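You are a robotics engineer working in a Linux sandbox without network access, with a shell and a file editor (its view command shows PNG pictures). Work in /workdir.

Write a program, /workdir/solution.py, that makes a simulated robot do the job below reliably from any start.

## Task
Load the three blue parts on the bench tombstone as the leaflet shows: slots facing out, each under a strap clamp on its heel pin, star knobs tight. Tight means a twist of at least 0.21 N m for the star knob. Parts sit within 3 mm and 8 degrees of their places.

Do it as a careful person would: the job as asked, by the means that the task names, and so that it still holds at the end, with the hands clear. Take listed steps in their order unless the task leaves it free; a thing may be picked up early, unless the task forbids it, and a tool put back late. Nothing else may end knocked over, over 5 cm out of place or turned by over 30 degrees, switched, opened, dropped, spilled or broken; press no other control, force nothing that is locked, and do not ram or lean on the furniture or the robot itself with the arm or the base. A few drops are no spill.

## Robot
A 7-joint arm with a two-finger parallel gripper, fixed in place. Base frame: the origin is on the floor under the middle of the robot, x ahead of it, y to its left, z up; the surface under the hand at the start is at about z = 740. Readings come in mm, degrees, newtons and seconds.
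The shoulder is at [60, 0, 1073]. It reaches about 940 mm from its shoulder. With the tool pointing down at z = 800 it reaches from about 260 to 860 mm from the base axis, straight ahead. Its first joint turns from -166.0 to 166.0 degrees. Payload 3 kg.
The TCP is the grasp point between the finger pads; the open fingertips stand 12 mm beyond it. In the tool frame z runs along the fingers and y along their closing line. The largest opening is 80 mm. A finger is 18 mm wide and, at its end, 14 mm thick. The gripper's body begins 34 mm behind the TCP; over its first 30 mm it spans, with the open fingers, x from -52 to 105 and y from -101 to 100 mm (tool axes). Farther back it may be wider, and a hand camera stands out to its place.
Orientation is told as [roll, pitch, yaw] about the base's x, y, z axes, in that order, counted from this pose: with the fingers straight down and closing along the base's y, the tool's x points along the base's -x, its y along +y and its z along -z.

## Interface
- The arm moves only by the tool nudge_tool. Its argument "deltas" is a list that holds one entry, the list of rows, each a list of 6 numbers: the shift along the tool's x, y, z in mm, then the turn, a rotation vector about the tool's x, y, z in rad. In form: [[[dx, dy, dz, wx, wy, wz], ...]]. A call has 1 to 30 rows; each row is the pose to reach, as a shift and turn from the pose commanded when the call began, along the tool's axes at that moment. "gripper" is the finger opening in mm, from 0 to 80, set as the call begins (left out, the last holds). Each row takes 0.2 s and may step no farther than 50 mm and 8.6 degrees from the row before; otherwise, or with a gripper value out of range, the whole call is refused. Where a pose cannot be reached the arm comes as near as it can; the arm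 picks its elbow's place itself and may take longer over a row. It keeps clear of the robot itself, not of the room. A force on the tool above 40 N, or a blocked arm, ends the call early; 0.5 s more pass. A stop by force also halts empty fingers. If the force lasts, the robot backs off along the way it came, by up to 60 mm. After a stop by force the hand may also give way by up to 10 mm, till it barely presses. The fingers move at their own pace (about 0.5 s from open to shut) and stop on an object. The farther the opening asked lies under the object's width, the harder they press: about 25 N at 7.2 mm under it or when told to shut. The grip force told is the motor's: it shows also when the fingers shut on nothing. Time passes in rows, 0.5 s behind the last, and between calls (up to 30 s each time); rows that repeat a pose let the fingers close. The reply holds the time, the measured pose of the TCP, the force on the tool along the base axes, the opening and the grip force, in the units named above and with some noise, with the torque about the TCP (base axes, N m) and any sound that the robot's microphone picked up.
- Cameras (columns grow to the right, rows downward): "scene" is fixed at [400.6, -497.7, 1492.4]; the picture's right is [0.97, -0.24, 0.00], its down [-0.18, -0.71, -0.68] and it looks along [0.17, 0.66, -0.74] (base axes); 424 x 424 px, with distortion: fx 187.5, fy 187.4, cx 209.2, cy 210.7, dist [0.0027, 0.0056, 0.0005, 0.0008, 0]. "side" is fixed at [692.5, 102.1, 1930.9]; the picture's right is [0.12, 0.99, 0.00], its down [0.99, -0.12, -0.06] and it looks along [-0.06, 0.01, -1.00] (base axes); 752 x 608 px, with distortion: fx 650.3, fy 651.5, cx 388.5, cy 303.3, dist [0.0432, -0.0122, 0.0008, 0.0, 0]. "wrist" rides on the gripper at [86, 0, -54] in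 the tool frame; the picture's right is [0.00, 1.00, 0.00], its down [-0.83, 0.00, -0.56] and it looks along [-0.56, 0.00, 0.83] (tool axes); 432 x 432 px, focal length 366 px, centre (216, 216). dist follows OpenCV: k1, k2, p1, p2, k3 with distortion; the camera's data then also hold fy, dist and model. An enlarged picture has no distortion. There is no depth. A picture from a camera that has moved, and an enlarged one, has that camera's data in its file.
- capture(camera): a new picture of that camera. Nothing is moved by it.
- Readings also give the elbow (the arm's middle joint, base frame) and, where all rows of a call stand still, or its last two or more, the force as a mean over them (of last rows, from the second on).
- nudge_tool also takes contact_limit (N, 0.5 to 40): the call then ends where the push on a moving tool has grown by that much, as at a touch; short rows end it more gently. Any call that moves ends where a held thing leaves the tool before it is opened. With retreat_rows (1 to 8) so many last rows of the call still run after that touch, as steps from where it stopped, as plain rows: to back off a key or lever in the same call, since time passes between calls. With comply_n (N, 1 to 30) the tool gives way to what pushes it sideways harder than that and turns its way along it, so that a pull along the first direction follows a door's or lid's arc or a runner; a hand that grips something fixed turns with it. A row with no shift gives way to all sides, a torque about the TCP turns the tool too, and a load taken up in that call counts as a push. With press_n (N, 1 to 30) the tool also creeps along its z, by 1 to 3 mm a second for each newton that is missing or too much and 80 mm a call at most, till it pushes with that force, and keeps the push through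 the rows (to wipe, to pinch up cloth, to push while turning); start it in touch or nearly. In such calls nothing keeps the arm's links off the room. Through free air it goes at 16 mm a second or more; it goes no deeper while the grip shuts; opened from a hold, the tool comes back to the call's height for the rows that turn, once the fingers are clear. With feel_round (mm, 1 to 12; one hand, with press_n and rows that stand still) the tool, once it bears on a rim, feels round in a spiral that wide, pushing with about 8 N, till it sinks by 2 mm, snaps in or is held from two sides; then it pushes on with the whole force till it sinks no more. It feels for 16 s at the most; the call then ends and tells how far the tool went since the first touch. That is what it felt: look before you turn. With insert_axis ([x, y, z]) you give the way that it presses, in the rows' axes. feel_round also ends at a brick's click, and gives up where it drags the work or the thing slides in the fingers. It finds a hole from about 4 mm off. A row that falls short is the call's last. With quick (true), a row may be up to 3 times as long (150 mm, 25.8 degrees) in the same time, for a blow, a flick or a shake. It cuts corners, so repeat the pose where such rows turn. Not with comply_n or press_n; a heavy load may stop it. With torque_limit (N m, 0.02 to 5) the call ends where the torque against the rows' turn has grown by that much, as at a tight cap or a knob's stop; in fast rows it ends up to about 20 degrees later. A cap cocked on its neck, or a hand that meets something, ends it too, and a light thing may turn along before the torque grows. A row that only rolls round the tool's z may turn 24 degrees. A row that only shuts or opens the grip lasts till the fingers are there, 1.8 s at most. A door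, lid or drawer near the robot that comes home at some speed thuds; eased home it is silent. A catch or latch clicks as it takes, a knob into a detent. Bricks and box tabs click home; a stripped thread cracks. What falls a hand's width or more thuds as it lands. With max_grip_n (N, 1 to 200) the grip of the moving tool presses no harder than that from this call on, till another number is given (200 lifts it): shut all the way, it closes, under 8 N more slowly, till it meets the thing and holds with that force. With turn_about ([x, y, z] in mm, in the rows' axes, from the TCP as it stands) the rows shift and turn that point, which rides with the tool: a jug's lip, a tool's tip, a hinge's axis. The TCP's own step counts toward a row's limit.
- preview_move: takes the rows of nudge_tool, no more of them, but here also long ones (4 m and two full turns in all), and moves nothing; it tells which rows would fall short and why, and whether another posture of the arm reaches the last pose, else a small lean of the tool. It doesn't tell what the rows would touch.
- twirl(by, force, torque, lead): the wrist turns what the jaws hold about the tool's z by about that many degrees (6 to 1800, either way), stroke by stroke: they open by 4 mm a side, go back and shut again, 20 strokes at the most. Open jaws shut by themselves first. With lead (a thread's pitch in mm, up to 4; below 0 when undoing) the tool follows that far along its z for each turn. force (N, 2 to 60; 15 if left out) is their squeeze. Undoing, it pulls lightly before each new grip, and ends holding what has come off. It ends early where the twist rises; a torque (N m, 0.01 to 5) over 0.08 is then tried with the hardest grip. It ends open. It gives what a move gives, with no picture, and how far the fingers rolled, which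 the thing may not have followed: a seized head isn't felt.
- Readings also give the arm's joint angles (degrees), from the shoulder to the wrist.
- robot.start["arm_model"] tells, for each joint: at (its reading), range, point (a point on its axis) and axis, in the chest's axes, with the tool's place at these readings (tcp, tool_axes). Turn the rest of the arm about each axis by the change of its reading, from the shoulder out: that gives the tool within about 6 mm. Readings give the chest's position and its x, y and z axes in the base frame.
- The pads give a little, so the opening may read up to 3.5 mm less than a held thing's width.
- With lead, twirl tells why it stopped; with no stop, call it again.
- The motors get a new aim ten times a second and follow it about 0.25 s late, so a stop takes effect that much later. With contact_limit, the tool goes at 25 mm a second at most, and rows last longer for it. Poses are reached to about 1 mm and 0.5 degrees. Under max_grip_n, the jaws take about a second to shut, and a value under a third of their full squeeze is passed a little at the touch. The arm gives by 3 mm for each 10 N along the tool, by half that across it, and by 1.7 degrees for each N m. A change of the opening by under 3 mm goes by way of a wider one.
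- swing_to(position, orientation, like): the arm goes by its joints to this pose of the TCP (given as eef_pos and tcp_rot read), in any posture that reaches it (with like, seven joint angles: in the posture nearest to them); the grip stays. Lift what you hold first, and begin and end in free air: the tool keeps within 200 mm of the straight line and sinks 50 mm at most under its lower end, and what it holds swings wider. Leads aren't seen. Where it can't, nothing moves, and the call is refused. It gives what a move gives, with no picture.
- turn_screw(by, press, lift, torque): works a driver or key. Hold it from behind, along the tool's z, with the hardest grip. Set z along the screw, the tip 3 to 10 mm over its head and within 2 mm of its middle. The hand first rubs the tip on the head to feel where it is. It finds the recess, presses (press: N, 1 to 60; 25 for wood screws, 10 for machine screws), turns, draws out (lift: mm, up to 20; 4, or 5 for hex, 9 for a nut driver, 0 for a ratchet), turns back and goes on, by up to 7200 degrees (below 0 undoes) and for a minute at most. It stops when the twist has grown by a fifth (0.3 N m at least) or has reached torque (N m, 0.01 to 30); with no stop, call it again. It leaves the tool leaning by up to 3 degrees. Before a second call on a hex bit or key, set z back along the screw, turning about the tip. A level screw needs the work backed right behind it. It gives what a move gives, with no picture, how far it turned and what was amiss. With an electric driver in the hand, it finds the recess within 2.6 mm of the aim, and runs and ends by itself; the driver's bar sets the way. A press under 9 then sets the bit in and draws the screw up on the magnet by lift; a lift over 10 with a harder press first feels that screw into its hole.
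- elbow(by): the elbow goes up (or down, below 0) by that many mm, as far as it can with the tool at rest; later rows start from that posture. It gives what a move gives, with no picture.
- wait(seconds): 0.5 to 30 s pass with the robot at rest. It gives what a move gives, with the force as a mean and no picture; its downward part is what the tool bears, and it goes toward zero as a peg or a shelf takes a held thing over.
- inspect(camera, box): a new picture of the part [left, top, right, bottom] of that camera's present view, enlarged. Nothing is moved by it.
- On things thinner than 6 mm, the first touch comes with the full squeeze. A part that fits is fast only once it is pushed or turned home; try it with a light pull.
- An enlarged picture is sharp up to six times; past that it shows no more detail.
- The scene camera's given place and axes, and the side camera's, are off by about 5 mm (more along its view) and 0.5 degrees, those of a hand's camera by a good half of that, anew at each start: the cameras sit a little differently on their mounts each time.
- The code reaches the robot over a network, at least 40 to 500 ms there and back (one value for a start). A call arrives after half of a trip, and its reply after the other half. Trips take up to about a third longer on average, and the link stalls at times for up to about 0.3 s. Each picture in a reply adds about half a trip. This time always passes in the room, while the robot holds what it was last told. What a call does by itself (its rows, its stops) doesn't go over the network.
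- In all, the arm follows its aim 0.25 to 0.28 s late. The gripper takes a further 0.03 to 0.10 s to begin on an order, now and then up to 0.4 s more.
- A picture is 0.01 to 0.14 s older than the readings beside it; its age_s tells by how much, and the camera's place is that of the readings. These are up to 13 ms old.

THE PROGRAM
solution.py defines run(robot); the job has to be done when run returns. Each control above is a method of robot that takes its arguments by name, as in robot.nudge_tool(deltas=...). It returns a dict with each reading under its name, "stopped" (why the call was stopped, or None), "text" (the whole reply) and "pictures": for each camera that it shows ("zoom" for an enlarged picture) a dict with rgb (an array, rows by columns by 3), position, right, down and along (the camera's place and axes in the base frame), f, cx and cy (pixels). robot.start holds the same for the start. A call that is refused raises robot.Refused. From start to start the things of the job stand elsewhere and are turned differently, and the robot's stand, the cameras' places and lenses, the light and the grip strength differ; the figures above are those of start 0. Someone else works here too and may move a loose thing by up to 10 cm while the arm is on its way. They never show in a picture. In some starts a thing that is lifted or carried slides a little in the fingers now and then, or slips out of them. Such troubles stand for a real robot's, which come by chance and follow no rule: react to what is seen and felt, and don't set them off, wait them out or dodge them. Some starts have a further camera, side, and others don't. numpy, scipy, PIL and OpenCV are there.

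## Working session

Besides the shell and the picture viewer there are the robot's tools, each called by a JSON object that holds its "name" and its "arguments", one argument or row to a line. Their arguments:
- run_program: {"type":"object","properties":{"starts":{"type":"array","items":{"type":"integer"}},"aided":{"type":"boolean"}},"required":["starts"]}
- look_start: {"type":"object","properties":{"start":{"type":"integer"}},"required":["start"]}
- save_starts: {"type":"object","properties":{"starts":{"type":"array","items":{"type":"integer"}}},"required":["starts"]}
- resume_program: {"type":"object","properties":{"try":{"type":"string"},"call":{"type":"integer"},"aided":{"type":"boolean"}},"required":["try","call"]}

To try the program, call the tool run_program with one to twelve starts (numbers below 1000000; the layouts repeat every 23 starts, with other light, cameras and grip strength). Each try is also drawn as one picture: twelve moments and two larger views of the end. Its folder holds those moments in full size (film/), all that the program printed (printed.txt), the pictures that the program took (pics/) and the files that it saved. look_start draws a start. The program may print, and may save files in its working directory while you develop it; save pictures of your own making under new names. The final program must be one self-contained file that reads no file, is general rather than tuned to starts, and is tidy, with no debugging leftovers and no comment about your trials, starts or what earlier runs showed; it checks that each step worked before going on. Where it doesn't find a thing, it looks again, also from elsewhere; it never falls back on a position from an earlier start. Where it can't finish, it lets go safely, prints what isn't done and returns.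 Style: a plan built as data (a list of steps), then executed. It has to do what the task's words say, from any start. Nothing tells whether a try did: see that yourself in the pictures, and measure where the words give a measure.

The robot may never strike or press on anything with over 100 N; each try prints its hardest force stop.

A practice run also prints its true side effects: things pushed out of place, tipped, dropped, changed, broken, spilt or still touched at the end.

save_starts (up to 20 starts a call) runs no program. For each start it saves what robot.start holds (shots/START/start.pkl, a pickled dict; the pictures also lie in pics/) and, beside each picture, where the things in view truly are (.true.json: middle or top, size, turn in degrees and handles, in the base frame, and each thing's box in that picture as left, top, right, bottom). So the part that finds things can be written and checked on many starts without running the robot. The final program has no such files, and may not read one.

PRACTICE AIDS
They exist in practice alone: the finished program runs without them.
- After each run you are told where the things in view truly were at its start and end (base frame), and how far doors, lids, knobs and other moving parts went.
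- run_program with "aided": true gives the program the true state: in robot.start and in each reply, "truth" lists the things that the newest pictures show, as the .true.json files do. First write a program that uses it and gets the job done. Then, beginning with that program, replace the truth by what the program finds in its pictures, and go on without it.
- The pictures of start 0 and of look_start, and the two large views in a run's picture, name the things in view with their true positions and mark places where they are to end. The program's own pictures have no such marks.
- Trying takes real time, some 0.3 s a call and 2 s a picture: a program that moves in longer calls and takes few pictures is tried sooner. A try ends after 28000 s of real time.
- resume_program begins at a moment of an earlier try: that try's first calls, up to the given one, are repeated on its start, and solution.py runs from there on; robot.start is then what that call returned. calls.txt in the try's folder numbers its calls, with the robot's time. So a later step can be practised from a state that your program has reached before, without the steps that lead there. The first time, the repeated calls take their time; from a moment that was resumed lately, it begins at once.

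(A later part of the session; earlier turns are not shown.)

```bash
cd /workdir; cat src/s4_scene.py
```

```text
# ---------------------------------------------------------------- the loose things
# A thing's frame has its origin at the foot of its hole or shank, and the bench's axes once it is in place.

@dataclass(eq=False)
class Kind:
    name: str
    colour: str
    pieces: list        # convex pieces, for its outline
    boxes: Boxes        # for keeping clear of it
    rests: list         # (rotation, turn after which it looks the same) for each way that it can lie
    seat: tuple         # x and z of its place in the bench frame
    depth: float        # how far it slides, on its dowel or stud or in its hole, to get there

    def __post_init__(self):
        self.points = np.vstack(self.pieces)
        self.middle = (self.points.min(0) + self.points.max(0)) / 2
        self.radius = np.linalg.norm(self.points - self.middle, axis=1).max()

    def resting(self, rotation, spot):
        """Its pose when it lies so turned on a spot."""
        points = moved(rotation, self.points - self.middle)
        return shift(spot - points[:, 2].min() * Z) @ rotation @ shift(-self.middle)


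def round_boxes(radius, z0, z1):
    bar = Boxes.spanning((-0.96 * radius, 0.96 * radius, -0.42 * radius, 0.42 * radius, z0, z1))
    return bar + bar.at(turn(Z, 60)) + bar.at(turn(Z, 120))


UPRIGHT = np.eye(4)
LOBE = np.vstack([ring(4.5, z, 12) + [x, 0, 0] for x in (-12.2, 12.2) for z in (7, 21)])
PART = Kind("blue part", "blue",
            bevelled(Boxes.spanning((-14, 14, -23.5, 23.5, 0, 104), (-14, -9, -25.8, 25.8, 0, 104), (9, 14, -25.8, 25.8, 0, 104)), 1),
            Boxes.spanning((-14, 14, -26, 26, 0, 104)),
            [(UPRIGHT, 180), (turn(Y, 90), 180), (turn(X, 90), 180)], (DOWEL_X, LEDGE_TOP), DOWEL_TOP - LEDGE_TOP)
PIN = Kind("heel pin", "gold", [lathe((7.7, 16), (8.9, 17.2), (8.9, 32.7), (7.6, 34)), lathe((3.6, 0), (4.9, 1.3), (4.9, 16))],
           round_boxes(9, 16, 34) + Boxes.spanning((-4.5, 4.5, -4.5, 4.5, 0, 16)),
           [(UPRIGHT, 1), (turn(Y, 180), 1), (turn(Y, 90), 360)], (HOLE_X, BLOCK_TOP - 16), 16)
STRAP = Kind("strap clamp", "dark", [extruded(12.7, (-40, 0), (-40, 6.7), (-16, 16), (41.5, 16), (41.5, 0))],
             Boxes.spanning((-40, 42, -13, 13, 0, 16)),
             [(UPRIGHT, 360), (turn(X, 180), 360), (turn(X, 90), 360), (turn(X, -90), 360), (turn(Y, 90), 360)],
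             (STUD_X, STUD_TOP - 24), 24)
KNOB = Kind("star knob", "red", [lathe((12.7, 7), (12.7, 21)), lathe((8.8, 0), (8.8, 7))]
            + [moved(turn(Z, angle), LOBE) for angle in (0, 60, 120)],
            round_boxes(16.2, 7, 21) + Boxes.spanning((-8, 8, -8, 8, 0, 7)),
            [(UPRIGHT, 60), (turn(Y, 180), 60), (turn(Y, 90) @ turn(Z, -30), 360)], (STUD_X, STUD_TOP), 0)
KINDS = (PART, PIN, STRAP, KNOB)
POCKETS = [(0, 52, 16, 8.5)] + [(y, 52 + z, 3.5, 10) for y in (-12, 12) for z in (-29, 29)]


@dataclass(eq=False)
class Thing:
    kind: Kind
    pose: np.ndarray
    station: float = None

    @property
    def middle(self):
        return moved(self.pose, self.kind.middle)

    @property
    def pieces(self):
        return [moved(self.pose, piece) for piece in self.kind.pieces]

    @property
    def boxes(self):
        return self.kind.boxes.at(self.pose)


ON_A_LEVEL = np.array([20, 20, 20, 1e-3, 1e-3, 20])
ON_ITS_SUPPORT = np.array([20, 20, 1e-3, 1e-3, 1e-3, 20])
ANY_WAY = np.full(6, 20)


def trace(thing, views, screens, reach):
    """Follow a thing's outline in the pictures.

    For each point of it that should be seen: how it moves outward with a shift and turn of the
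    thing, how far out the real edge is, whether there is one, and how exact that is (mm)."""
    columns = [np.zeros((0, 9))]
    pieces, middle, colour = thing.pieces, thing.middle, thing.kind.colour
    for view in views:
        scale = view.scale(middle)
        if view.local(middle)[2] < 20:
            continue
        points, normals = view.outline(pieces, max(2.0 * scale, 2))
        pixels = view.project(points)
        seen = view.sees(points, screens.before) & (view.sample(screens.unclear(view), pixels + 2 * normals) < 0.5)
        if not seen.any():
            continue
        points, normals, pixels = points[seen], normals[seen], pixels[seen]
        miss, edge = view.border(colour, pixels, normals, max(reach * scale, 2))
        rates = view.rates(points, normals) / scale
        columns.append(np.c_[rates, np.radians(np.cross(points - middle, rates)), miss / scale, edge,
                             np.full(len(miss), 0.5 + 0.7 / scale)])
    columns = np.vstack(columns)
    return columns[:, :6], *columns[:, 6:].T


def fit(thing, views, screens, reaches, give, axes=np.eye(3)):
    """Fit a thing to the pictures. give tells how far it may be off, along and about the axes.

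    Returns the fitted thing and the share of its outline that agrees with the pictures."""
    basis = np.kron(np.eye(2), axes)
    total = np.zeros(6)
    for reach in reaches:
        rows, misses, found, slack = trace(thing, views, screens, reach)
        if found.sum() < 8:
            return thing, 0.0
        rows = rows @ basis
        change = np.zeros(6)
        for _ in range(3):
            weighted = rows.T * found / (slack ** 2 + (3 * slack * (misses - rows @ change) / reach) ** 2)
            change = np.linalg.solve(weighted @ rows + np.diag(2 / give ** 2), weighted @ misses - 2 * total / give ** 2)
        total += change
        step, middle = basis @ change, thing.middle
        thing = Thing(thing.kind, shift(middle + step[:3]) @ turn(step[3:]) @ shift(-middle) @ thing.pose)
    return thing, float(np.sum(found / (1 + ((misses - rows @ change) / slack) ** 4)) / max(len(found), 25))


def in_sight(thing, views, screens):
    """Whether the pictures show enough of a thing's outline to tell anything."""
    return len(trace(thing, views, screens, 2)[1]) >= 18


def slot_evidence(part, views, screens):
    """Above 0 if the pictures show the part's slots on the side that its pose has them, else below."""
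    across, along = np.meshgrid(np.arange(-22.0, 23), np.arange(4.0, 101))
    pockets = np.any([(np.abs(across - y) < width) & (np.abs(along - z) < height) for y, z, width, height in POCKETS], 0)
    evidence = 0.0
    for side in (-1, 1):
        points = moved(part.pose, np.stack([np.full_like(across, 14 * side), across, along], -1))
        for view in views:
            facing = side * part.pose[:3, 0] @ unit(view.eye - part.middle)
            pixels = view.project(points)
            seen = view.sees(points, screens.before.grown(3)) & (view.sample(view.purity("blue"), pixels) > 0.5)
            seen = pockets & (cv2.erode(seen.astype(np.uint8), np.ones((7, 7))) > 0)
            if facing > 0.15 and seen.sum() > 100:
                shade = np.log(view.sample(view.brightness(), pixels))
                detail = np.abs(cv2.GaussianBlur(shade, (0, 0), 1) - cv2.GaussianBlur(shade, (0, 0), 3.5))
                slotted = np.clip(np.log(np.median(detail[seen]) / 0.015), -1, 1)
                evidence -= side * slotted * seen.sum() / pockets.sum() * min(2 * facing, 1)
    return evidence


class Screens:
    """What hides a thing of one colour: boxes before it, and parts of pictures that tell nothing of it."""

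    def __init__(self, scene, colour, others):
        self.before = sum((other.boxes for other in others), (FIXTURE + STUDS).grown(-0.7).at(scene.bench))
        self.ground = list(scene.leaflet.corners())
        if colour == "dark":
            self.ground += list((PALLET + RACKS + Boxes.spanning((-36, 0, -135, 135, 38, BLOCK_TOP))).at(scene.bench).corners())
        self.unlike = [piece for other in others if other.kind.colour != colour for piece in other.pieces]
        self.unlike.append(BLOCK.at(scene.bench).corners()[0, 1::2])
        self.like = [piece for other in others if other.kind.colour == colour for piece in other.pieces]
        self.masks = {}

    def unclear(self, view):
        if view not in self.masks:
            mask = view.silhouette(self.ground) > view.silhouette(self.unlike)
            mask = mask | view.silhouette(self.like + list(view.hand.corners()))
            self.masks[view] = cv2.dilate(mask, np.ones((3, 3))).astype(np.float32)
        return self.masks[view]


class Scene:
    """What is known of the bench and the things on it."""

    def __init__(self):
        self.bench = None
        self.leaflet = Boxes.spanning((-2000, 2000, -2000, 2000, 0, TABLE_HEIGHT + 275))
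        self.things = []

    def obstacles(self, *without, table=True):
        boxes = self.leaflet
        if self.bench is not None:
            boxes += (FIXTURE + DOWELS + STUDS + PEGS + SCREW_HEADS + (TABLE if table else Boxes())).at(self.bench)
        return sum((thing.boxes for thing in self.things if thing not in without), boxes)

    def loose(self, kind):
        return [thing for thing in self.things if thing.kind is kind and thing.station is None]

    def missing(self, kind):
        return sum(thing.kind is kind for thing in self.things) < len(STATIONS)

    def near(self, point, radius):
        """The loose things within a radius of a point, the nearest first."""
        apart = {thing: np.linalg.norm(thing.middle - point) for thing in self.things if thing.station is None}
        return sorted((thing for thing in apart if apart[thing] < radius), key=apart.get)

    def loaded(self, kind, station):
        return next((thing for thing in self.things if thing.kind is kind and thing.station == station), None)

    def place_for(self, kind, station):
        return self.bench @ shift(kind.seat[0], station, kind.seat[1])

    def screens(self, colour, without=None):
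        return Screens(self, colour, [thing for thing in self.things if thing is not without])

    def floor(self, points):
        """The height of the table or the tombstone under each point."""
        local = moved(inverse(self.bench), points)[..., None, :2]
        over = np.all(np.abs(local - FIXTURE.frames[:, :2, 3]) < FIXTURE.halves[:, :2], -1)
        return TABLE_HEIGHT + np.max(over * 2 * FIXTURE.halves[:, 2], -1)

    def observe(self, views, middle, radius, kinds=KINDS):
        """Bring the loose things within a radius up to date: confirm, drop or add them."""
        for kind in kinds:
            for thing in self.loose(kind):
                screens = self.screens(kind.colour, thing)
                witnesses = self.witnesses(thing.middle, views, screens)
                if np.linalg.norm((thing.middle - middle)[:2]) < radius and len(witnesses) > 1:
                    fitted, share = self.settle(thing, witnesses, screens, (4, 3))
                    if share > 0.55:
                        thing.pose = fitted.pose
                    else:
                        self.things.remove(thing)
            self.search(kind, views, middle, radius)

    @staticmethod
    def witnesses(point, views, screens, count=4):
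        """The views that see a point best, from well apart."""
        views = [view for view in views if view.shows(view.project(point), 15 * view.scale(point))
                 and view.sees(point[None] + 6 * Z, screens.before)[0]]
        chosen = []
        while views and len(chosen) < count:
            apart = [min([angle_between(view.eye - point, other.eye - point) for other in chosen] + [35]) for view in views]
            chosen.append(views.pop(int(np.argmax([view.scale(point) * (a + 5) for view, a in zip(views, apart)]))))
        return chosen

    def search(self, kind, views, middle, radius):
        """Add the things of a kind whose colour shows where nothing known explains it."""
        cell = 4.0
        local = np.stack(np.meshgrid(np.arange(-370, 300, cell), np.arange(-605, 605, cell), [0]), -1)[:, :, 0]
        spots = moved(self.bench, local)
        spots[..., 2] = self.floor(spots)
        wanted = np.linalg.norm((spots - middle)[..., :2], axis=-1) < radius
        screens = None
        for _ in range(12):
            if screens is None:
                screens = self.screens(kind.colour)
                votes, count = np.zeros((2,) + wanted.shape)
                for view in views:
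                    points = spots[wanted] + min(kind.middle[2], 16) * Z
                    vote = self.votes(view, kind, points, screens)
                    votes[wanted] += vote
                    count[wanted] += vote != 0
                promise = cv2.blur(votes / (count + 0.7), (3, 3))
            spot = np.unravel_index(np.argmax(promise * wanted), wanted.shape)
            if (promise * wanted)[spot] < 0.25:
                break
            thing, share = self.identify(kind, spots[spot], views, screens)
            if share > 0.55 and thing.boxes.gaps(screens.before + self.leaflet).min() > -5:
                self.things.append(thing)
                screens = None
            else:
                wanted &= np.linalg.norm(spots - spots[spot], axis=-1) > 0.6 * kind.radius + 8
        if kind is PART:
            for part in self.loose(PART):
                if slot_evidence(part, views, self.screens("blue", part)) < 0:
                    part.pose = part.pose @ turn(Z, 180)

    @staticmethod
    def votes(view, kind, points, screens):
        """For each point, whether the view shows the kind's colour there (1), another (-1) or can't tell (0)."""
        pixels = view.project(points)
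        clear = view.sees(points, screens.before) * (view.sample(screens.unclear(view), pixels) < 0.5)
        return np.clip((view.sample(view.purity(kind.colour), pixels) - 0.42) / 0.25, -1, 1) * clear

    def identify(self, kind, spot, views, screens):
        """The best pose for a thing of a kind near a spot, from all the ways that it can lie."""
        views = self.witnesses(spot + 10 * Z, views, screens)
        if len(views) < 2:
            return None, 0.0
        cell, half = kind.radius / 16, 50
        offsets = cell * np.stack(np.meshgrid(*[np.arange(-half, half + 1)] * 2, [0]), -1)[:, :, 0]
        guesses = []
        for rest, period in kind.rests:
            level = moved(kind.resting(rest, spot), kind.middle)
            plans = [self.votes(view, kind, level + offsets, screens).astype(np.float32) for view in views]
            options = []
            for yaw in range(0, period, 15):
                guess = Thing(kind, kind.resting(turn(Z, yaw) @ rest, spot))
                match = 0
                for view, plan in zip(views, plans):
                    shadow = np.zeros((61, 61), np.uint8)
                    for piece in guess.pieces:
                        cast = view.eye + (piece - view.eye) * (level[2] - view.eye[2]) / (piece[:, 2:] - view.eye[2])
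                        hull = cv2.convexHull((8 * ((cast - level)[:, :2] / cell + 30)).astype(np.int32))
                        cv2.fillConvexPoly(shadow, hull, 1, shift=3)
                    match = match + cv2.matchTemplate(plan, shadow.astype(np.float32), cv2.TM_CCORR)
                _, score, _, where = cv2.minMaxLoc(match)
                options.append((score, yaw, shift(*(cell * (np.array(where) - half + 30)), 0) @ guess.pose))
            options.sort(key=lambda option: -option[0])
            guesses += options[:1] + [other for other in options if 50 < abs(other[1] - options[0][1]) < 310][:1]
        guesses.sort(key=lambda guess: -guess[0])
        fits = [self.settle(Thing(kind, T), views, screens, (8, 6, 4, 3)) for score, _, T in guesses[:4]
                if score > 0.7 * guesses[0][0]]
        return max(fits, key=lambda result: result[1], default=(None, 0.0))

    def settle(self, thing, views, screens, reaches):
        """Fit a thing as lying flat on its support, or, if that agrees much less, as leaning."""
        fine = (2, 1.5, 1.5)
        level, _ = fit(thing, views, screens, reaches, ON_A_LEVEL)
        points = moved(level.pose, level.kind.points)
        floors = np.r_[self.floor(points), self.floor(level.middle), TABLE_HEIGHT]
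        drop = floors[np.argmin(np.abs(floors - points[:, 2].min()))] - points[:, 2].min()
        level, share = fit(Thing(level.kind, shift(drop * Z) @ level.pose), views, screens, (3,) + fine, ON_ITS_SUPPORT)
        if share < 0.75:
            leaning, leaning_share = fit(thing, views, screens, tuple(np.repeat(reaches, 2)) + fine, ANY_WAY)
            propped = leaning.boxes.gaps(self.obstacles(thing)).min() < 3
            if propped and leaning_share - 0.12 > share:
                return leaning, leaning_share - 0.12
        return level, share
```

```bash
cd /workdir; cat src/s5_pilot.py src/s6_planner.py
```

```text
# ---------------------------------------------------------------- ways through free air

class Pilot:
    """Takes the arm through free air, along ways checked against the scene."""

    CRUISING_HEIGHT = TABLE_HEIGHT + 250
    HOVERING_HEIGHT = TABLE_HEIGHT + 125
    BERTH = 22.0

    def __init__(self, arm, scene):
        self.arm, self.scene, self.kinematics = arm, scene, arm.kinematics
        self.load = Boxes()

    def hand(self):
        return HAND_BODY + fingers(self.arm.opening) + self.load

    def gaps(self, joints):
        obstacles = self.scene.obstacles()
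        hand = self.hand().at(self.kinematics.forward(joints)[0])
        return np.minimum(hand.gaps(obstacles).min(1), self.kinematics.link_gaps(joints, obstacles))

    def free(self, start, end):
        shares = np.linspace(0, 1, int(np.abs(end - start).max() / 2.5) + 3)[:, None]
        gaps = self.gaps(start + shares * (end - start))
        return gaps.min() >= min(self.BERTH, gaps[0] - 1, gaps[-1] - 1)

    def raised(self, joints, extra):
        """A posture above the given one with the hand at cruising height, drawn in if need be."""
        tool = self.kinematics.forward(joints[None])[0][0]
        rise = max(self.CRUISING_HEIGHT + extra - self.hand().at(tool).corners()[..., 2].min(), 0)
        inward = unit((self.kinematics.shoulder - tool[:3, 3]) * [1, 1, 0])
        tools = np.array([shift(rise * Z + way * inward) @ tool for way in range(0, 250, 30)])
        postures, reached = self.kinematics.solve(tools, joints)
        return postures[np.argmax(reached)]

    def go(self, tool, joints):
        """Swing to a tool pose, over the top of whatever is in the way."""
        start = self.arm.joints
        routes = [[]]
        for extra in (0, 70, 140):
            first, last = self.raised(start, extra), self.raised(joints, extra)
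            routes += [[first], [last], [first, last], [first, self.raised((first + last) / 2, extra + 40), last]]
        for route in routes:
            legs = list(zip([start] + route, route + [joints]))
            if all(self.free(*leg) for leg in legs):
                break
        else:
            raise Trouble("no free way")
        for begin, end in legs[:-1]:
            self.follow(begin, end)
        self.follow(*legs[-1], tool)

    def follow(self, begin, end, tool=None):
        """Swing from one posture to another, in halves if it is far or the arm declines."""
        span = np.abs((end - begin) * [1, 1, 1, 1, 1, 1, 0.55]).max()
        if span < 100 and self.arm.swing(self.kinematics.forward(end[None])[0][0] if tool is None else tool, end):
            return
        if span < 12:
            raise Trouble("the arm finds no way")
        self.follow(begin, (begin + end) / 2)
        self.follow((begin + end) / 2, end, tool)

    def above(self, tool, joints):
        """The lowest pose straight above a tool pose that is in free air, and its posture."""
        least = max(self.HOVERING_HEIGHT - self.hand().at(tool).corners()[..., 2].min(), 0)
        tools = np.array([shift(rise * Z) @ tool for rise in np.arange(0, 260, 10)])
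        postures, reached = self.kinematics.solve(tools, joints)
        merits = np.minimum(self.gaps(postures), self.BERTH) + np.minimum(tools[:, 2, 3] - tool[2, 3], least)
        best = np.argmax(np.where(reached, merits, -np.inf))
        return tools[best], postures[best]

    def hover(self, tool, joints):
        self.go(*self.above(tool, joints))

    def align(self, tool):
        """Make a short move that ends as exactly as the arm can."""
        if not self.arm.swing(tool):
            self.arm.line(tool, step=3)

    def rise(self):
        """Go straight up into free air; tell whether nothing stopped that."""
        return self.arm.line(self.above(self.arm.aim, self.arm.joints)[0], step=15)

    def viewpoints(self, point, range_, slants):
        """Tool poses, postures and lines of sight from which a point can be seen."""
        tools = np.array([looking_at(point, range_, yaw, slant) for yaw in range(0, 360, 20) for slant in slants])
        joints, reached = self.kinematics.solve(tools)
        tools, joints = tools[reached], joints[reached]
        clear = self.gaps(joints) > self.BERTH + 8
        return tools[clear], joints[clear], (tools[clear] @ CAMERA_MOUNT)[:, :3, 2]

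    def effort(self, joints):
        return np.abs((joints - self.arm.joints) * [1, 1, 1, 1, 0.5, 0.5, 0.3]).max(-1)

    def face(self, point, range_, sight):
        """Aim the camera at a point, as nearly as possible along a line of sight."""
        for nearer in (1.0, 0.85, 0.7):
            tools, joints, sights = self.viewpoints(point, range_ * nearer, (-30, -15, 0, 15, 30, 42))
            if len(tools):
                best = np.argmin(angle_between(sights, sight) + 0.08 * self.effort(joints))
                return self.go(tools[best], joints[best])
        raise Trouble("no place to look from")


# ---------------------------------------------------------------- choosing grasps

@dataclass
class Grasps:
    """Tool poses in a thing's frame, with the thing's width between the fingers and a cost."""
    frames: np.ndarray
    widths: np.ndarray
    costs: np.ndarray

    def __getitem__(self, index):
        return Grasps(self.frames[index], self.widths[index], self.costs[index])

    @staticmethod
    def around(kind, *holds):
        """From rows of (closing axis, width, points, how far the tool may stay back from them)."""
        rows = []
        for axis, width, points, backs in holds:
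            first = X if axis[2] else Z
            for closing in (axis, -axis):
                for lean in np.arange(0, 360, 7.5):
                    along = moved(turn(axis, lean), first)
                    rotation = np.c_[np.cross(closing, along), closing, along]
                    rows += [(pose(rotation, point - back * along), width, 0.06 * back + cost)
                             for *point, cost in points for back in backs]
        grasps = Grasps(*(np.array(column) for column in zip(*rows)))
        return grasps[HAND_BODY.at(grasps.frames).gaps(kind.boxes).min(1) > 4]


@dataclass
class Handling:
    """How a kind of thing can be held, and how it can be set down to be taken anew."""
    grasps: Grasps
    symmetries: np.ndarray
    stagings: list      # besides its plain ways to lie: (way to lie, tilt that it may be let go with)


def handling_of(kind):
    if kind is PART:
        points = [(0, 0, 52 + z, 0.15 * (abs(z) > 40)) for z in (-43, -34, -22, 0, 22, 34, 43)]
        return Handling(Grasps.around(kind, (Y, 52, points, (0, 4)), (X, 28, points, (0, 10))),
                        np.array([UPRIGHT, shift(0, 0, 104) @ turn(X, 180)]),
                        [(turn(Y, -90), 0)])
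    if kind is PIN:
        aside = [(x, 0, 27, 0.8) for x in (-7.5, 7.5)]
        return Handling(Grasps.around(kind, (Y, 17.8, [(0, 0, 25, 0)], (0, 4.5, 7)), (Y, 17.8, aside, (0,))),
                        np.array([turn(Z, angle) for angle in range(0, 360, 10)]),
                        [(turn(Y, 90), 25)])
    if kind is STRAP:
        flanks = [(x, 0, 8, 0) for x in (-10, 2, 16, 30)] + [(-24, 0, 6, 0.5)]
        return Handling(Grasps.around(kind, (Y, 26, flanks, (0, 6.5, 9.5)), (Z, 16, flanks[:4], (0, 4))), UPRIGHT[None],
                        [(UPRIGHT, 15), (UPRIGHT, -15)])
    across = [(moved(turn(Z, angle), Y), 32, [(0, 0, 14, 0)], (0, 1.5, 4)) for angle in (0, 15, 30, 45)]
    return Handling(Grasps.around(kind, *across), np.array([turn(Z, angle) for angle in range(0, 360, 60)]),
                    [(UPRIGHT, 22), (UPRIGHT, -22)])


@dataclass
class Pick:
    thing: Thing
    pose: np.ndarray    # the thing's pose, or a twin of it by symmetry
    grasp: Grasps       # one grasp, in that pose's frame
    tool: np.ndarray
    joints: np.ndarray
    opening: float
    cost: float


class Planner:
    """Finds grasps that suit both where a thing lies and where it is to go, if need be by way of a regrasp."""

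    # The hand may come askew to a thing that is hemmed in; shutting the fingers then turns it straight.
    APPROACHES = ([(UPRIGHT, 5.0, 0.0), (UPRIGHT, 2.5, 0.8)]
                  + [(turn(axis, angle), 7.0, 3.0) for axis in (Z, X) for angle in (-12, 12)])
    RELEASE_GAP = 4.0
    REGRASP_COST = 3.0
    NO_WAY_ON_COST = 20.0

    def __init__(self, kinematics, scene):
        self.kinematics, self.scene = kinematics, scene
        self.handling = {kind: handling_of(kind) for kind in KINDS}

    def rate(self, kind, poses, grasps, obstacles, gap, skew=UPRIGHT):
        """The cost of each grasp on a thing at each pose (infinite if it can't be), and the postures."""
        tools = poses[:, None] @ grasps.frames @ skew
        lean = angle_between(tools[..., :3, 2], -Z)
        lever = np.cross((poses @ np.r_[kind.middle, 1])[:, None, :3] - tools[..., :3, 3], Z)
        costs = grasps.costs + (lean / 45) ** 2 + 0.02 * np.abs(np.sum(lever * tools[..., :3, 1], -1))
        costs[(lean > 75) | (np.abs(tools[..., 2, 1]) > 0.4)] = np.inf
        postures = np.zeros(costs.shape + (7,))
        for width in np.unique(grasps.widths):
            hand = HAND_BODY.grown(2.5) + fingers(width + 2 * gap)
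            chosen = np.isfinite(costs) & (grasps.widths == width)
            above = hand.at(tools[chosen]).corners()[..., 2].min((1, 2)) > TABLE_HEIGHT + 1
            costs[chosen] += np.where(above, 0, np.inf)
            chosen &= np.isfinite(costs)
            room = hand.at(tools[chosen]).gaps(obstacles, 8).min(1)
            costs[chosen] += np.where(room > 1, 0.03 * (8 - room) ** 2, np.inf)
        chosen = np.isfinite(costs)
        if chosen.any():
            joints, reached = self.kinematics.solve(tools[chosen])
            reached &= self.kinematics.solve(shift(50 * Z) @ tools[chosen], joints)[1]
            room = self.kinematics.link_gaps(joints, obstacles + TABLE.at(self.scene.bench))
            slack = np.minimum(joints - self.kinematics.low, self.kinematics.high - joints).min(1)
            costs[chosen] += np.where(reached & (room > 4), 0.05 * np.maximum(15 - slack, 0) + 0.1 * np.maximum(20 - room, 0), np.inf)
            postures[chosen] = joints
        return costs, postures

    def rate_places(self, kind, station, grasps, margin=0.0):
        """The poses of a thing at a station, and the costs and postures of each grasp there."""
        poses = self.scene.place_for(kind, station) @ self.handling[kind].symmetries
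        if kind is PIN:
            # Where the fingertips would meet the block, the pin is left to slide the last of its way.
            poses = np.concatenate([shift(early * Z) @ poses for early in (2, 7)])
        costs, postures = self.rate(kind, poses, grasps, self.scene.obstacles(table=False).grown(margin), self.RELEASE_GAP)
        costs += 0.2 * (poses[:, 2:3, 3] - poses[:, 2, 3].min()) * (kind is PIN)
        if kind is KNOB:
            costs[:, angle_between(grasps.frames[:, :3, 2], -Z) > 5] = np.inf
        return poses, costs, postures

    def free_spot(self, without):
        """A place on the table with room all round, at an easy reach."""
        spots = moved(self.scene.bench, [(x, y, 0) for x in range(-300, 200, 20) for y in range(-520, 530, 20)])
        posts = Boxes(np.array([shift(spot + 20 * Z) for spot in spots]), np.zeros((len(spots), 3)))
        room = posts.gaps(self.scene.obstacles(without, table=False), 170)
        reach = np.linalg.norm((spots - self.kinematics.shoulder)[:, :2], axis=1)
        return spots[np.argmax(room - 0.4 * np.abs(reach - 520))]

    def rate_stagings(self, kind, station, grasps, without=None):
        """Poses to set a thing down in, and the cost of each grasp there with the way on to the station."""
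        handling, spot = self.handling[kind], self.free_spot(without)
        obstacles = self.scene.obstacles(without, table=False)
        if station is not None:
            last = self.rate_places(kind, station, handling.grasps)[1].min(0)
            fitting, last = handling.grasps[np.isfinite(last)], last[np.isfinite(last)]
        poses, onward = [], []
        for rest, tilt in [(rest, 0) for rest, _ in kind.rests] + handling.stagings:
            yaws = [turn(Z, yaw) for yaw in range(0, 360, 30)]
            poses += [kind.resting(yaw @ rest @ turn(Y, tilt), spot) for yaw in yaws]
            costs = np.full(len(yaws), self.NO_WAY_ON_COST)
            if station is not None and len(last):
                lying = np.array([kind.resting(yaw @ rest, spot) for yaw in yaws])
                costs = np.minimum(costs, (self.rate(kind, lying, fitting, obstacles, 5)[0] + last).min(1))
            onward.append(costs + self.REGRASP_COST + abs(tilt) / 10 + 0.3 * (rest is not UPRIGHT))
        poses = np.array(poses)
        costs, postures = self.rate(kind, poses, grasps, obstacles, self.RELEASE_GAP)
        return poses, costs + np.concatenate(onward)[:, None], postures

    def picks(self, thing, obstacles):
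        """For each grasp, the best way to take a thing with it, or None."""
        handling = self.handling[thing.kind]
        poses = thing.pose @ handling.symmetries
        picks = [None] * len(handling.grasps.costs)
        for skew, gap, extra in self.APPROACHES:
            if extra > 1 and any(pick and pick.cost < 2.5 for pick in picks):
                break
            costs, postures = self.rate(thing.kind, poses, handling.grasps, obstacles, gap, skew)
            for index in np.flatnonzero(np.isfinite(costs.min(0))):
                variant = np.argmin(costs[:, index])
                cost, grasp = costs[variant, index] + extra, handling.grasps[[index]]
                if picks[index] is None or cost < picks[index].cost:
                    picks[index] = Pick(thing, poses[variant], grasp, poses[variant] @ grasp.frames[0] @ skew,
                                        postures[variant, index], grasp.widths[0] + 2 * gap, cost)
        return picks

    def best_pick(self, thing, station):
        """The best way to take a thing to a station (or, with none, to a free spot), or None."""
        picks = self.picks(thing, self.scene.obstacles(thing, table=False))
        grasps = self.handling[thing.kind].grasps[[pick is not None for pick in picks]]
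        picks = [pick for pick in picks if pick]
        if not picks:
            return None
        costs = np.array([pick.cost for pick in picks])
        onward = np.full(len(picks), np.inf)
        if station is not None:
            onward = self.rate_places(thing.kind, station, grasps)[1].min(0)
        if (costs + onward).min() > costs.min() + self.REGRASP_COST + 1:
            onward = np.minimum(onward, self.rate_stagings(thing.kind, station, grasps, thing)[1].min(0))
        best = picks[np.argmin(costs + onward)]
        best.cost = (costs + onward).min()
        return best if np.isfinite(best.cost) else None

    def best_place(self, kind, station, grasp):
        """Where a held thing goes next: its pose, the posture, and whether that is the station."""
        options = []
        if station is not None:
            options.append((*self.rate_places(kind, station, grasp, -1.5), True))
        if not options or options[0][1].min() > self.REGRASP_COST + 2:
            options.append((*self.rate_stagings(kind, station, grasp), False))
        poses, costs, postures, final = min(options, key=lambda option: option[1].min())
        if not np.isfinite(costs.min()):
            raise Trouble(f"no place to set the {kind.name} down as it is held")
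        best = np.argmin(costs[:, 0])
        return poses[best], postures[best, 0], final

    def is_free(self, thing, obstacles):
        """Whether a thing can be taken straight and with the hand about upright."""
        handling = self.handling[thing.kind]
        lean = angle_between((thing.pose @ handling.grasps.frames)[:, :3, 2], -Z)
        plain = handling.grasps[lean < 25]
        return np.isfinite(self.rate(thing.kind, thing.pose @ handling.symmetries, plain, obstacles, 5)[0]).any()

    def best_drag(self, thing, obstacles):
        """A short way to drag a thing free under the fingertips: first tool pose, its posture, last pose."""
        middle = thing.middle
        top = np.r_[middle[:2], np.vstack(thing.pieces)[:, 2].max()]
        tools, costs = [], []
        for lean, tips in [(0, -7), (0, 0), (0, 7)] + [(lean, -9 * np.sign(lean)) for lean in (-25, -15, -7, 7, 15, 25, 40)]:
            for yaw in range(0, 360, 10):
                frame = pose(self.scene.bench[:3, :3], top) @ turn(Z, yaw) @ turn(Y, lean) @ DOWN
                tools.append(frame @ shift(-tips, 0, -FINGERTIP))
                costs.append(0.05 * abs(tips))
        presses = Grasps(inverse(thing.pose) @ np.array(tools), np.zeros(len(tools)), np.array(costs))
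        presses = presses[np.isfinite(self.rate(thing.kind, thing.pose[None], presses, obstacles, 0)[0][0])]
        room = min(thing.boxes.gaps(obstacles).min() - 0.5, 3)
        moves = [(length, twist, bearing) for length in (25, 50, 75, 100, 130, 160, 200, 240)
                 for twist in ((0, -20, 20, -35, 35, -50, 50) if thing.kind is not KNOB else (0,)) for bearing in range(0, 360, 10)]
        for length, twist, bearing in moves if len(presses.costs) else ():
            way = moved(turn(Z, bearing), length * X)
            path = np.array([shift(middle + share * way) @ turn(Z, share * twist) @ shift(-middle) @ thing.pose
                             for share in np.linspace(0, 1, 4 + length // 20)])
            if thing.kind.boxes.at(path).gaps(obstacles, 5).min() < room:
                continue
            if not self.is_free(Thing(thing.kind, path[-1]), obstacles.grown(4)):
                continue
            costs, postures = self.rate(thing.kind, path, presses, obstacles, 0)
            costs = np.where(np.abs(np.diff(postures, axis=0)).max((0, 2)) < 45, costs.max(0), np.inf)
            if np.isfinite(costs.min()):
                best = np.argmin(costs)
                return path[0] @ presses.frames[best], postures[0, best], path[-1] @ presses.frames[best]
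        return None
```

```bash
cd /workdir; cat src/s7_eyes.py src/dev.py build.py st.py replay.py
```

```text
# ---------------------------------------------------------------- looking

class Eyes:
    """Takes the pictures that keep the scene up to date."""

    ROUND_THE_BLOCK = ((0, 0), (0.3, -0.5), (0.6, 0), (0.3, 0.5), (-0.3, 0))
    # Spots in the bench frame to look at, with the slant of the line of sight.
    SWEEPS = ([(110, y, 0, 0) for y in (330, 40, -220, -480)] + [(-160, y, 0, 0) for y in (-480, -220, 40, 330)],
              [(-200, y, -0.2, 0.3) for y in (450, 180, -90, -360)] + [(60, y, 0.3, -0.3) for y in (-420, -150, 120, 390)],
              [(0, y, 0.5, 0.2) for y in (480, 240, 0, -240, -480)] + [(200, y, 0.1, -0.2) for y in (-480, -160, 160, 480)])

    def __init__(self, pilot):
        self.pilot, self.scene = pilot, pilot.scene
        self.camera = Camera(pilot.arm)

    def look(self, spot, range_, slant=(0, 0), span=None):
        """A picture of a spot of the bench frame."""
        point = moved(self.scene.bench, spot)
        self.pilot.face(point, range_, self.scene.bench[:3, :3] @ [*slant, -1])
        return self.camera.take(point if span else None, span)

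    def sweep(self, number):
        return [self.look((x, y, 0), 520, slant) for x, y, *slant in self.SWEEPS[number % len(self.SWEEPS)]]

    def find_bench(self):
        """Find the tombstone and the leaflet, calibrate the camera, and return the pictures used."""
        for ahead, bearing in [(ahead, bearing) for ahead in (650, 500) for bearing in (5, -35, 45, -75, 85)]:
            self.pilot.face(moved(turn(Z, bearing), [ahead, 0, TABLE_HEIGHT]), 560, -Z)
            view = self.camera.take()
            self.camera.balance([view])
            bench, share = fit_bench([view], guess_bench(view)[1], (10, 6, 4, 3, 2))
            if share > 0.6:
                break
        else:
            raise Trouble("the tombstone was not found")
        self.scene.bench = bench
        views = [self.look((20, 0, 100), 400, slant) for slant in self.ROUND_THE_BLOCK] + self.sweep(0)
        self.camera.balance(views)
        self.scene.bench, share = fit_bench(views, bench, (12, 10, 8, 6, 4, 3, 2, 1.5, 1.5), calibrate=True)
        score, board = find_leaflet(views[2:3] + views[5:9], self.scene.bench)
        log(f"bench {self.scene.bench[:3, 3].round(1)} {heading(self.scene.bench[:3, 0]):.1f} share {share:.2f} leaflet {score:.2f}")
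        if share < 0.5 or score < 0.35:
            raise Trouble("the tombstone or the leaflet is not seen clearly")
        self.scene.leaflet = LEAFLET.at(board)
        return views

    def survey(self, views=()):
        """Look over the table, from more and more sides until all things are accounted for."""
        views = list(views)
        for number in range(len(self.SWEEPS)):
            if number or not views:
                views += self.sweep(number)
            self.scene.observe(views, self.scene.bench[:3, 3], 2000)
            log("survey " + str([len(self.scene.loose(kind)) for kind in KINDS]))
            if not any(self.scene.missing(kind) for kind in KINDS):
                break

    def examine(self, point, count):
        """Look closely at the things round a point, from several sides."""
        tools, joints, sights = self.pilot.viewpoints(point, 330, (-30, -15, 0, 15, 30, 42))
        screens = self.scene.screens("dark", *self.scene.near(point, 20)[:1]).before + self.scene.leaflet
        unhidden = screens.grown(4).entries(point + 6 * Z, (tools @ CAMERA_MOUNT)[:, :3, 3]) > 1
        views = []
        for _ in range(count if len(tools) else 0):
            apart = np.min([angle_between(sights, view.frame[:3, 2]) for view in views] + [np.full(len(tools), 50)], 0)
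            slant = np.minimum(angle_between(sights, -Z), 30)
            best = np.argmax(apart + 0.4 * slant + 60 * unhidden - 0.25 * self.pilot.effort(joints))
            self.pilot.go(tools[best], joints[best])
            views.append(self.camera.take(point, 290))
        self.scene.observe(views, point, 125)

    def confirm(self, thing):
        """With the hand just over a thing: the shift and turn that it is off by, or None if it is not there."""
        view = self.camera.take(thing.middle, 2 * thing.kind.radius + 30)
        screens = self.scene.screens(thing.kind.colour, thing)
        if not in_sight(thing, [view], screens):
            log("  confirm: not in sight")
            return np.eye(4)
        fitted, share = fit(thing, [view], screens, (4, 3, 2, 1.5), ON_ITS_SUPPORT)
        log(f"  confirm {share:.2f} {(fitted.middle - thing.middle).round(1)} {rotation_vector(fitted.pose @ inverse(thing.pose))[2]:.1f}")
        return fitted.pose @ inverse(thing.pose) if share > 0.4 else None

    def in_hand(self, held):
        """A held thing (its pose in the tool frame) as it really sits between the fingers, or None."""
        tool = self.pilot.arm.tool
        thing = Thing(held.kind, tool @ held.pose)
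        view = self.camera.take(thing.middle, 2 * thing.kind.radius + 30)
        screens = self.scene.screens(thing.kind.colour)
        if not in_sight(thing, [view], screens):
            log("  in hand: not in sight")
            return held
        firm = fit(thing, [view], screens, (2, 1.5, 1), np.array([0.7, 0.3, 0.3, 0.3, 0.7, 0.5]), tool[:3, :3])
        slid = fit(thing, [view], screens, (12, 9, 6, 4, 3, 2, 1.5, 1), np.array([8, 0.3, 8, 0.5, 15, 1]), tool[:3, :3])
        for name, (fitted, share) in (("firm", firm), ("slid", slid)):
            log(f"  {name} {share:.2f} {((fitted.middle - thing.middle) @ tool[:3, :3]).round(2)} {(rotation_vector(fitted.pose @ inverse(thing.pose)) @ tool[:3, :3]).round(1)}")
        fitted, share = slid if slid[1] > firm[1] + 0.1 else firm
        return Thing(held.kind, inverse(tool) @ fitted.pose) if share > 0.3 else None

    def inspect(self):
        """Look at all that is loaded; what is not as it should be counts as loose or lost again."""
        views = [self.look((15, 0, 140), 380, slant, 330) for slant in ((0.7, 0.4), (0.7, -0.4), (0, 0), (-0.45, 0))]
        for thing in [thing for thing in self.scene.things if thing.station is not None]:
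            screens = self.scene.screens(thing.kind.colour, thing)
            fitted, share = fit(thing, views, screens, (4, 3, 2, 1.5), ON_A_LEVEL)
            off = inverse(self.scene.place_for(thing.kind, thing.station)) @ fitted.pose
            log(f"  {thing.kind.name} {thing.station} {share:.2f} {off[:3, 3].round(1)} {heading(off[:3, 0]):.1f}"
                + (f" slots {slot_evidence(fitted, views, screens):.2f}" if thing.kind is PART else ""))


# ==== development only: record every call for offline replay ====
import pickle as _pickle, time as _time
_run = run
_logf = open('log.txt', 'w')
def log(text):
    _logf.write(text + '\n'); _logf.flush()
_print = print
def print(*a):
    _print(*a); log('!! ' + ' '.join(map(str, a)))
class _Recorder:
    def __init__(self, robot):
        self._r = robot; self.start = robot.start; self.Refused = robot.Refused
        self.count = 0
        self._f = open('rec.pkl', 'wb'); self._put(('start', {}, robot.start))
    def _put(self, x):
        _pickle.dump(x, self._f); self._f.flush()
    def __getattr__(self, name):
        def f(**kw):
            self.count += 1
            try: r = getattr(self._r, name)(**kw)
            except self.Refused as e:
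                self._put((name, kw, str(e))); raise
            self._put((name, kw, r)); return r
        return f
def run(robot):
    _run(_Recorder(robot))

_attempt, _init = Job.attempt, Job.__init__
_states = {}
def _att(self, step):
    T = lambda t: t and (t.kind.name, t.pose.copy(), t.station)
    c = self.eyes.camera; a = self.arm
    _states[a.robot.count] = dict(bench=self.scene.bench, leaflet=(self.scene.leaflet.frames, self.scene.leaflet.halves), things=[T(t) for t in self.scene.things],
        camera=(c.correction, c.bias, c.white), finished=[PLAN.index(s) for s in self.finished], held=T(self.hands.held), width=self.hands.width,
        reading={k: v for k, v in a.reading.items() if k != 'pictures'}, aim=a.aim, troubled=self.troubled)
    _pickle.dump(_states, open('states.pkl', 'wb')); log(f'   [call {a.robot.count}]')
    _attempt(self, step)
def _in(self, robot):
    if not RESUME: return _init(self, robot)
    d, n = RESUME
    robot.start = _pickle.load(open(f'/workdir/{d}/rec.pkl', 'rb'))[2]
    _init(self, robot); restore(self, _pickle.load(open(f'/workdir/{d}/states.pkl', 'rb'))[n])
def restore(self, s):
    K = {k.name: k for k in KINDS}; T = lambda t: t and Thing(K[t[0]], t[1], t[2]); c = self.eyes.camera
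    self.scene.bench = s['bench']; self.scene.leaflet = Boxes(*s['leaflet']); self.scene.things = [T(t) for t in s['things']]
    c.correction, c.bias, c.white = s['camera']; self.finished = {PLAN[i] for i in s['finished']}
    self.hands.hold(T(s['held'])); self.hands.width = s['width']; self.arm.note(s['reading']); self.arm.aim = s['aim']; self.troubled = s['troubled']
Job.attempt, Job.__init__ = _att, _in
import sys,glob,os
# build.py [dev|final] [extra files...];  RESUME="dir call" in the environment resumes a dev run
parts=sorted(glob.glob('/workdir/src/s[0-9]_*.py'))
s=''.join(open(p).read() for p in parts)
open('/workdir/lib.py','w').write(s+'\ndef log(text): pass\n')
for p in sys.argv[2:]: s+='\n\n'+open(p).read()
if len(sys.argv)>1 and sys.argv[1]=='dev':
    r=os.environ.get('RESUME','').split()
    s+=f'\nRESUME={(r[0],int(r[1])) if r else None}\n'+open('/workdir/src/dev.py').read()
if len(sys.argv)>1: open('/workdir/solution.py','w').write(s)
"""Offline helpers on dev runs: job at a saved state; views of calls."""
import lib, pickle, sys, re
from lib import *
from rec import load
src=open('src/dev.py').read(); exec(src[src.index('def restore'):src.index('Job.attempt, Job.__init__ = _att')])
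def job_at(d,n=None,R=None):
    R=R or load(d); S=pickle.load(open(d+'/states.pkl','rb'))
    n=max(k for k in S if n is None or k<=n)
    class Rb: start=R[0][2] if 'arm_model' in R[0][2] else pickle.load(open(open(d+'/solution.py').read().split("RESUME=('")[1].split("'")[0]+'/rec.pkl','rb'))[2]
    j=Job(Rb); restore(j,S[n]); return j
def view_at(j,R,i,point=None):
    p=R[i][2]['pictures']; p=p.get('zoom') or p['wrist']
    r=[x[2] for x in R[:i] if not isinstance(x[2],str) and 'eef_pos' in x[2]][-1]
    v=View(j.eyes.camera,p,r['gripper_width'])
    if point is not None: v.range=v.local(point)[2]
    return v,r
"""Replay a recorded run through the present lib up to the first differing call; hooks can capture data."""
import lib, pickle, sys, time
from rec import load
import numpy as np
class End(Exception): pass
class Fake:
    class Refused(Exception): pass
    def __init__(s,d,strict=False):
        s.R=load(d); s.start=s.R[0][2]; s.i=1
    def __getattr__(s,name):
        def f(**kw):
            if s.i>=len(s.R) or s.R[s.i][0]!=name: raise End(f'{s.i} {name}')
            r=s.R[s.i][2]; s.i+=1
            if isinstance(r,str): raise s.Refused(r)
            return r
        return f
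```

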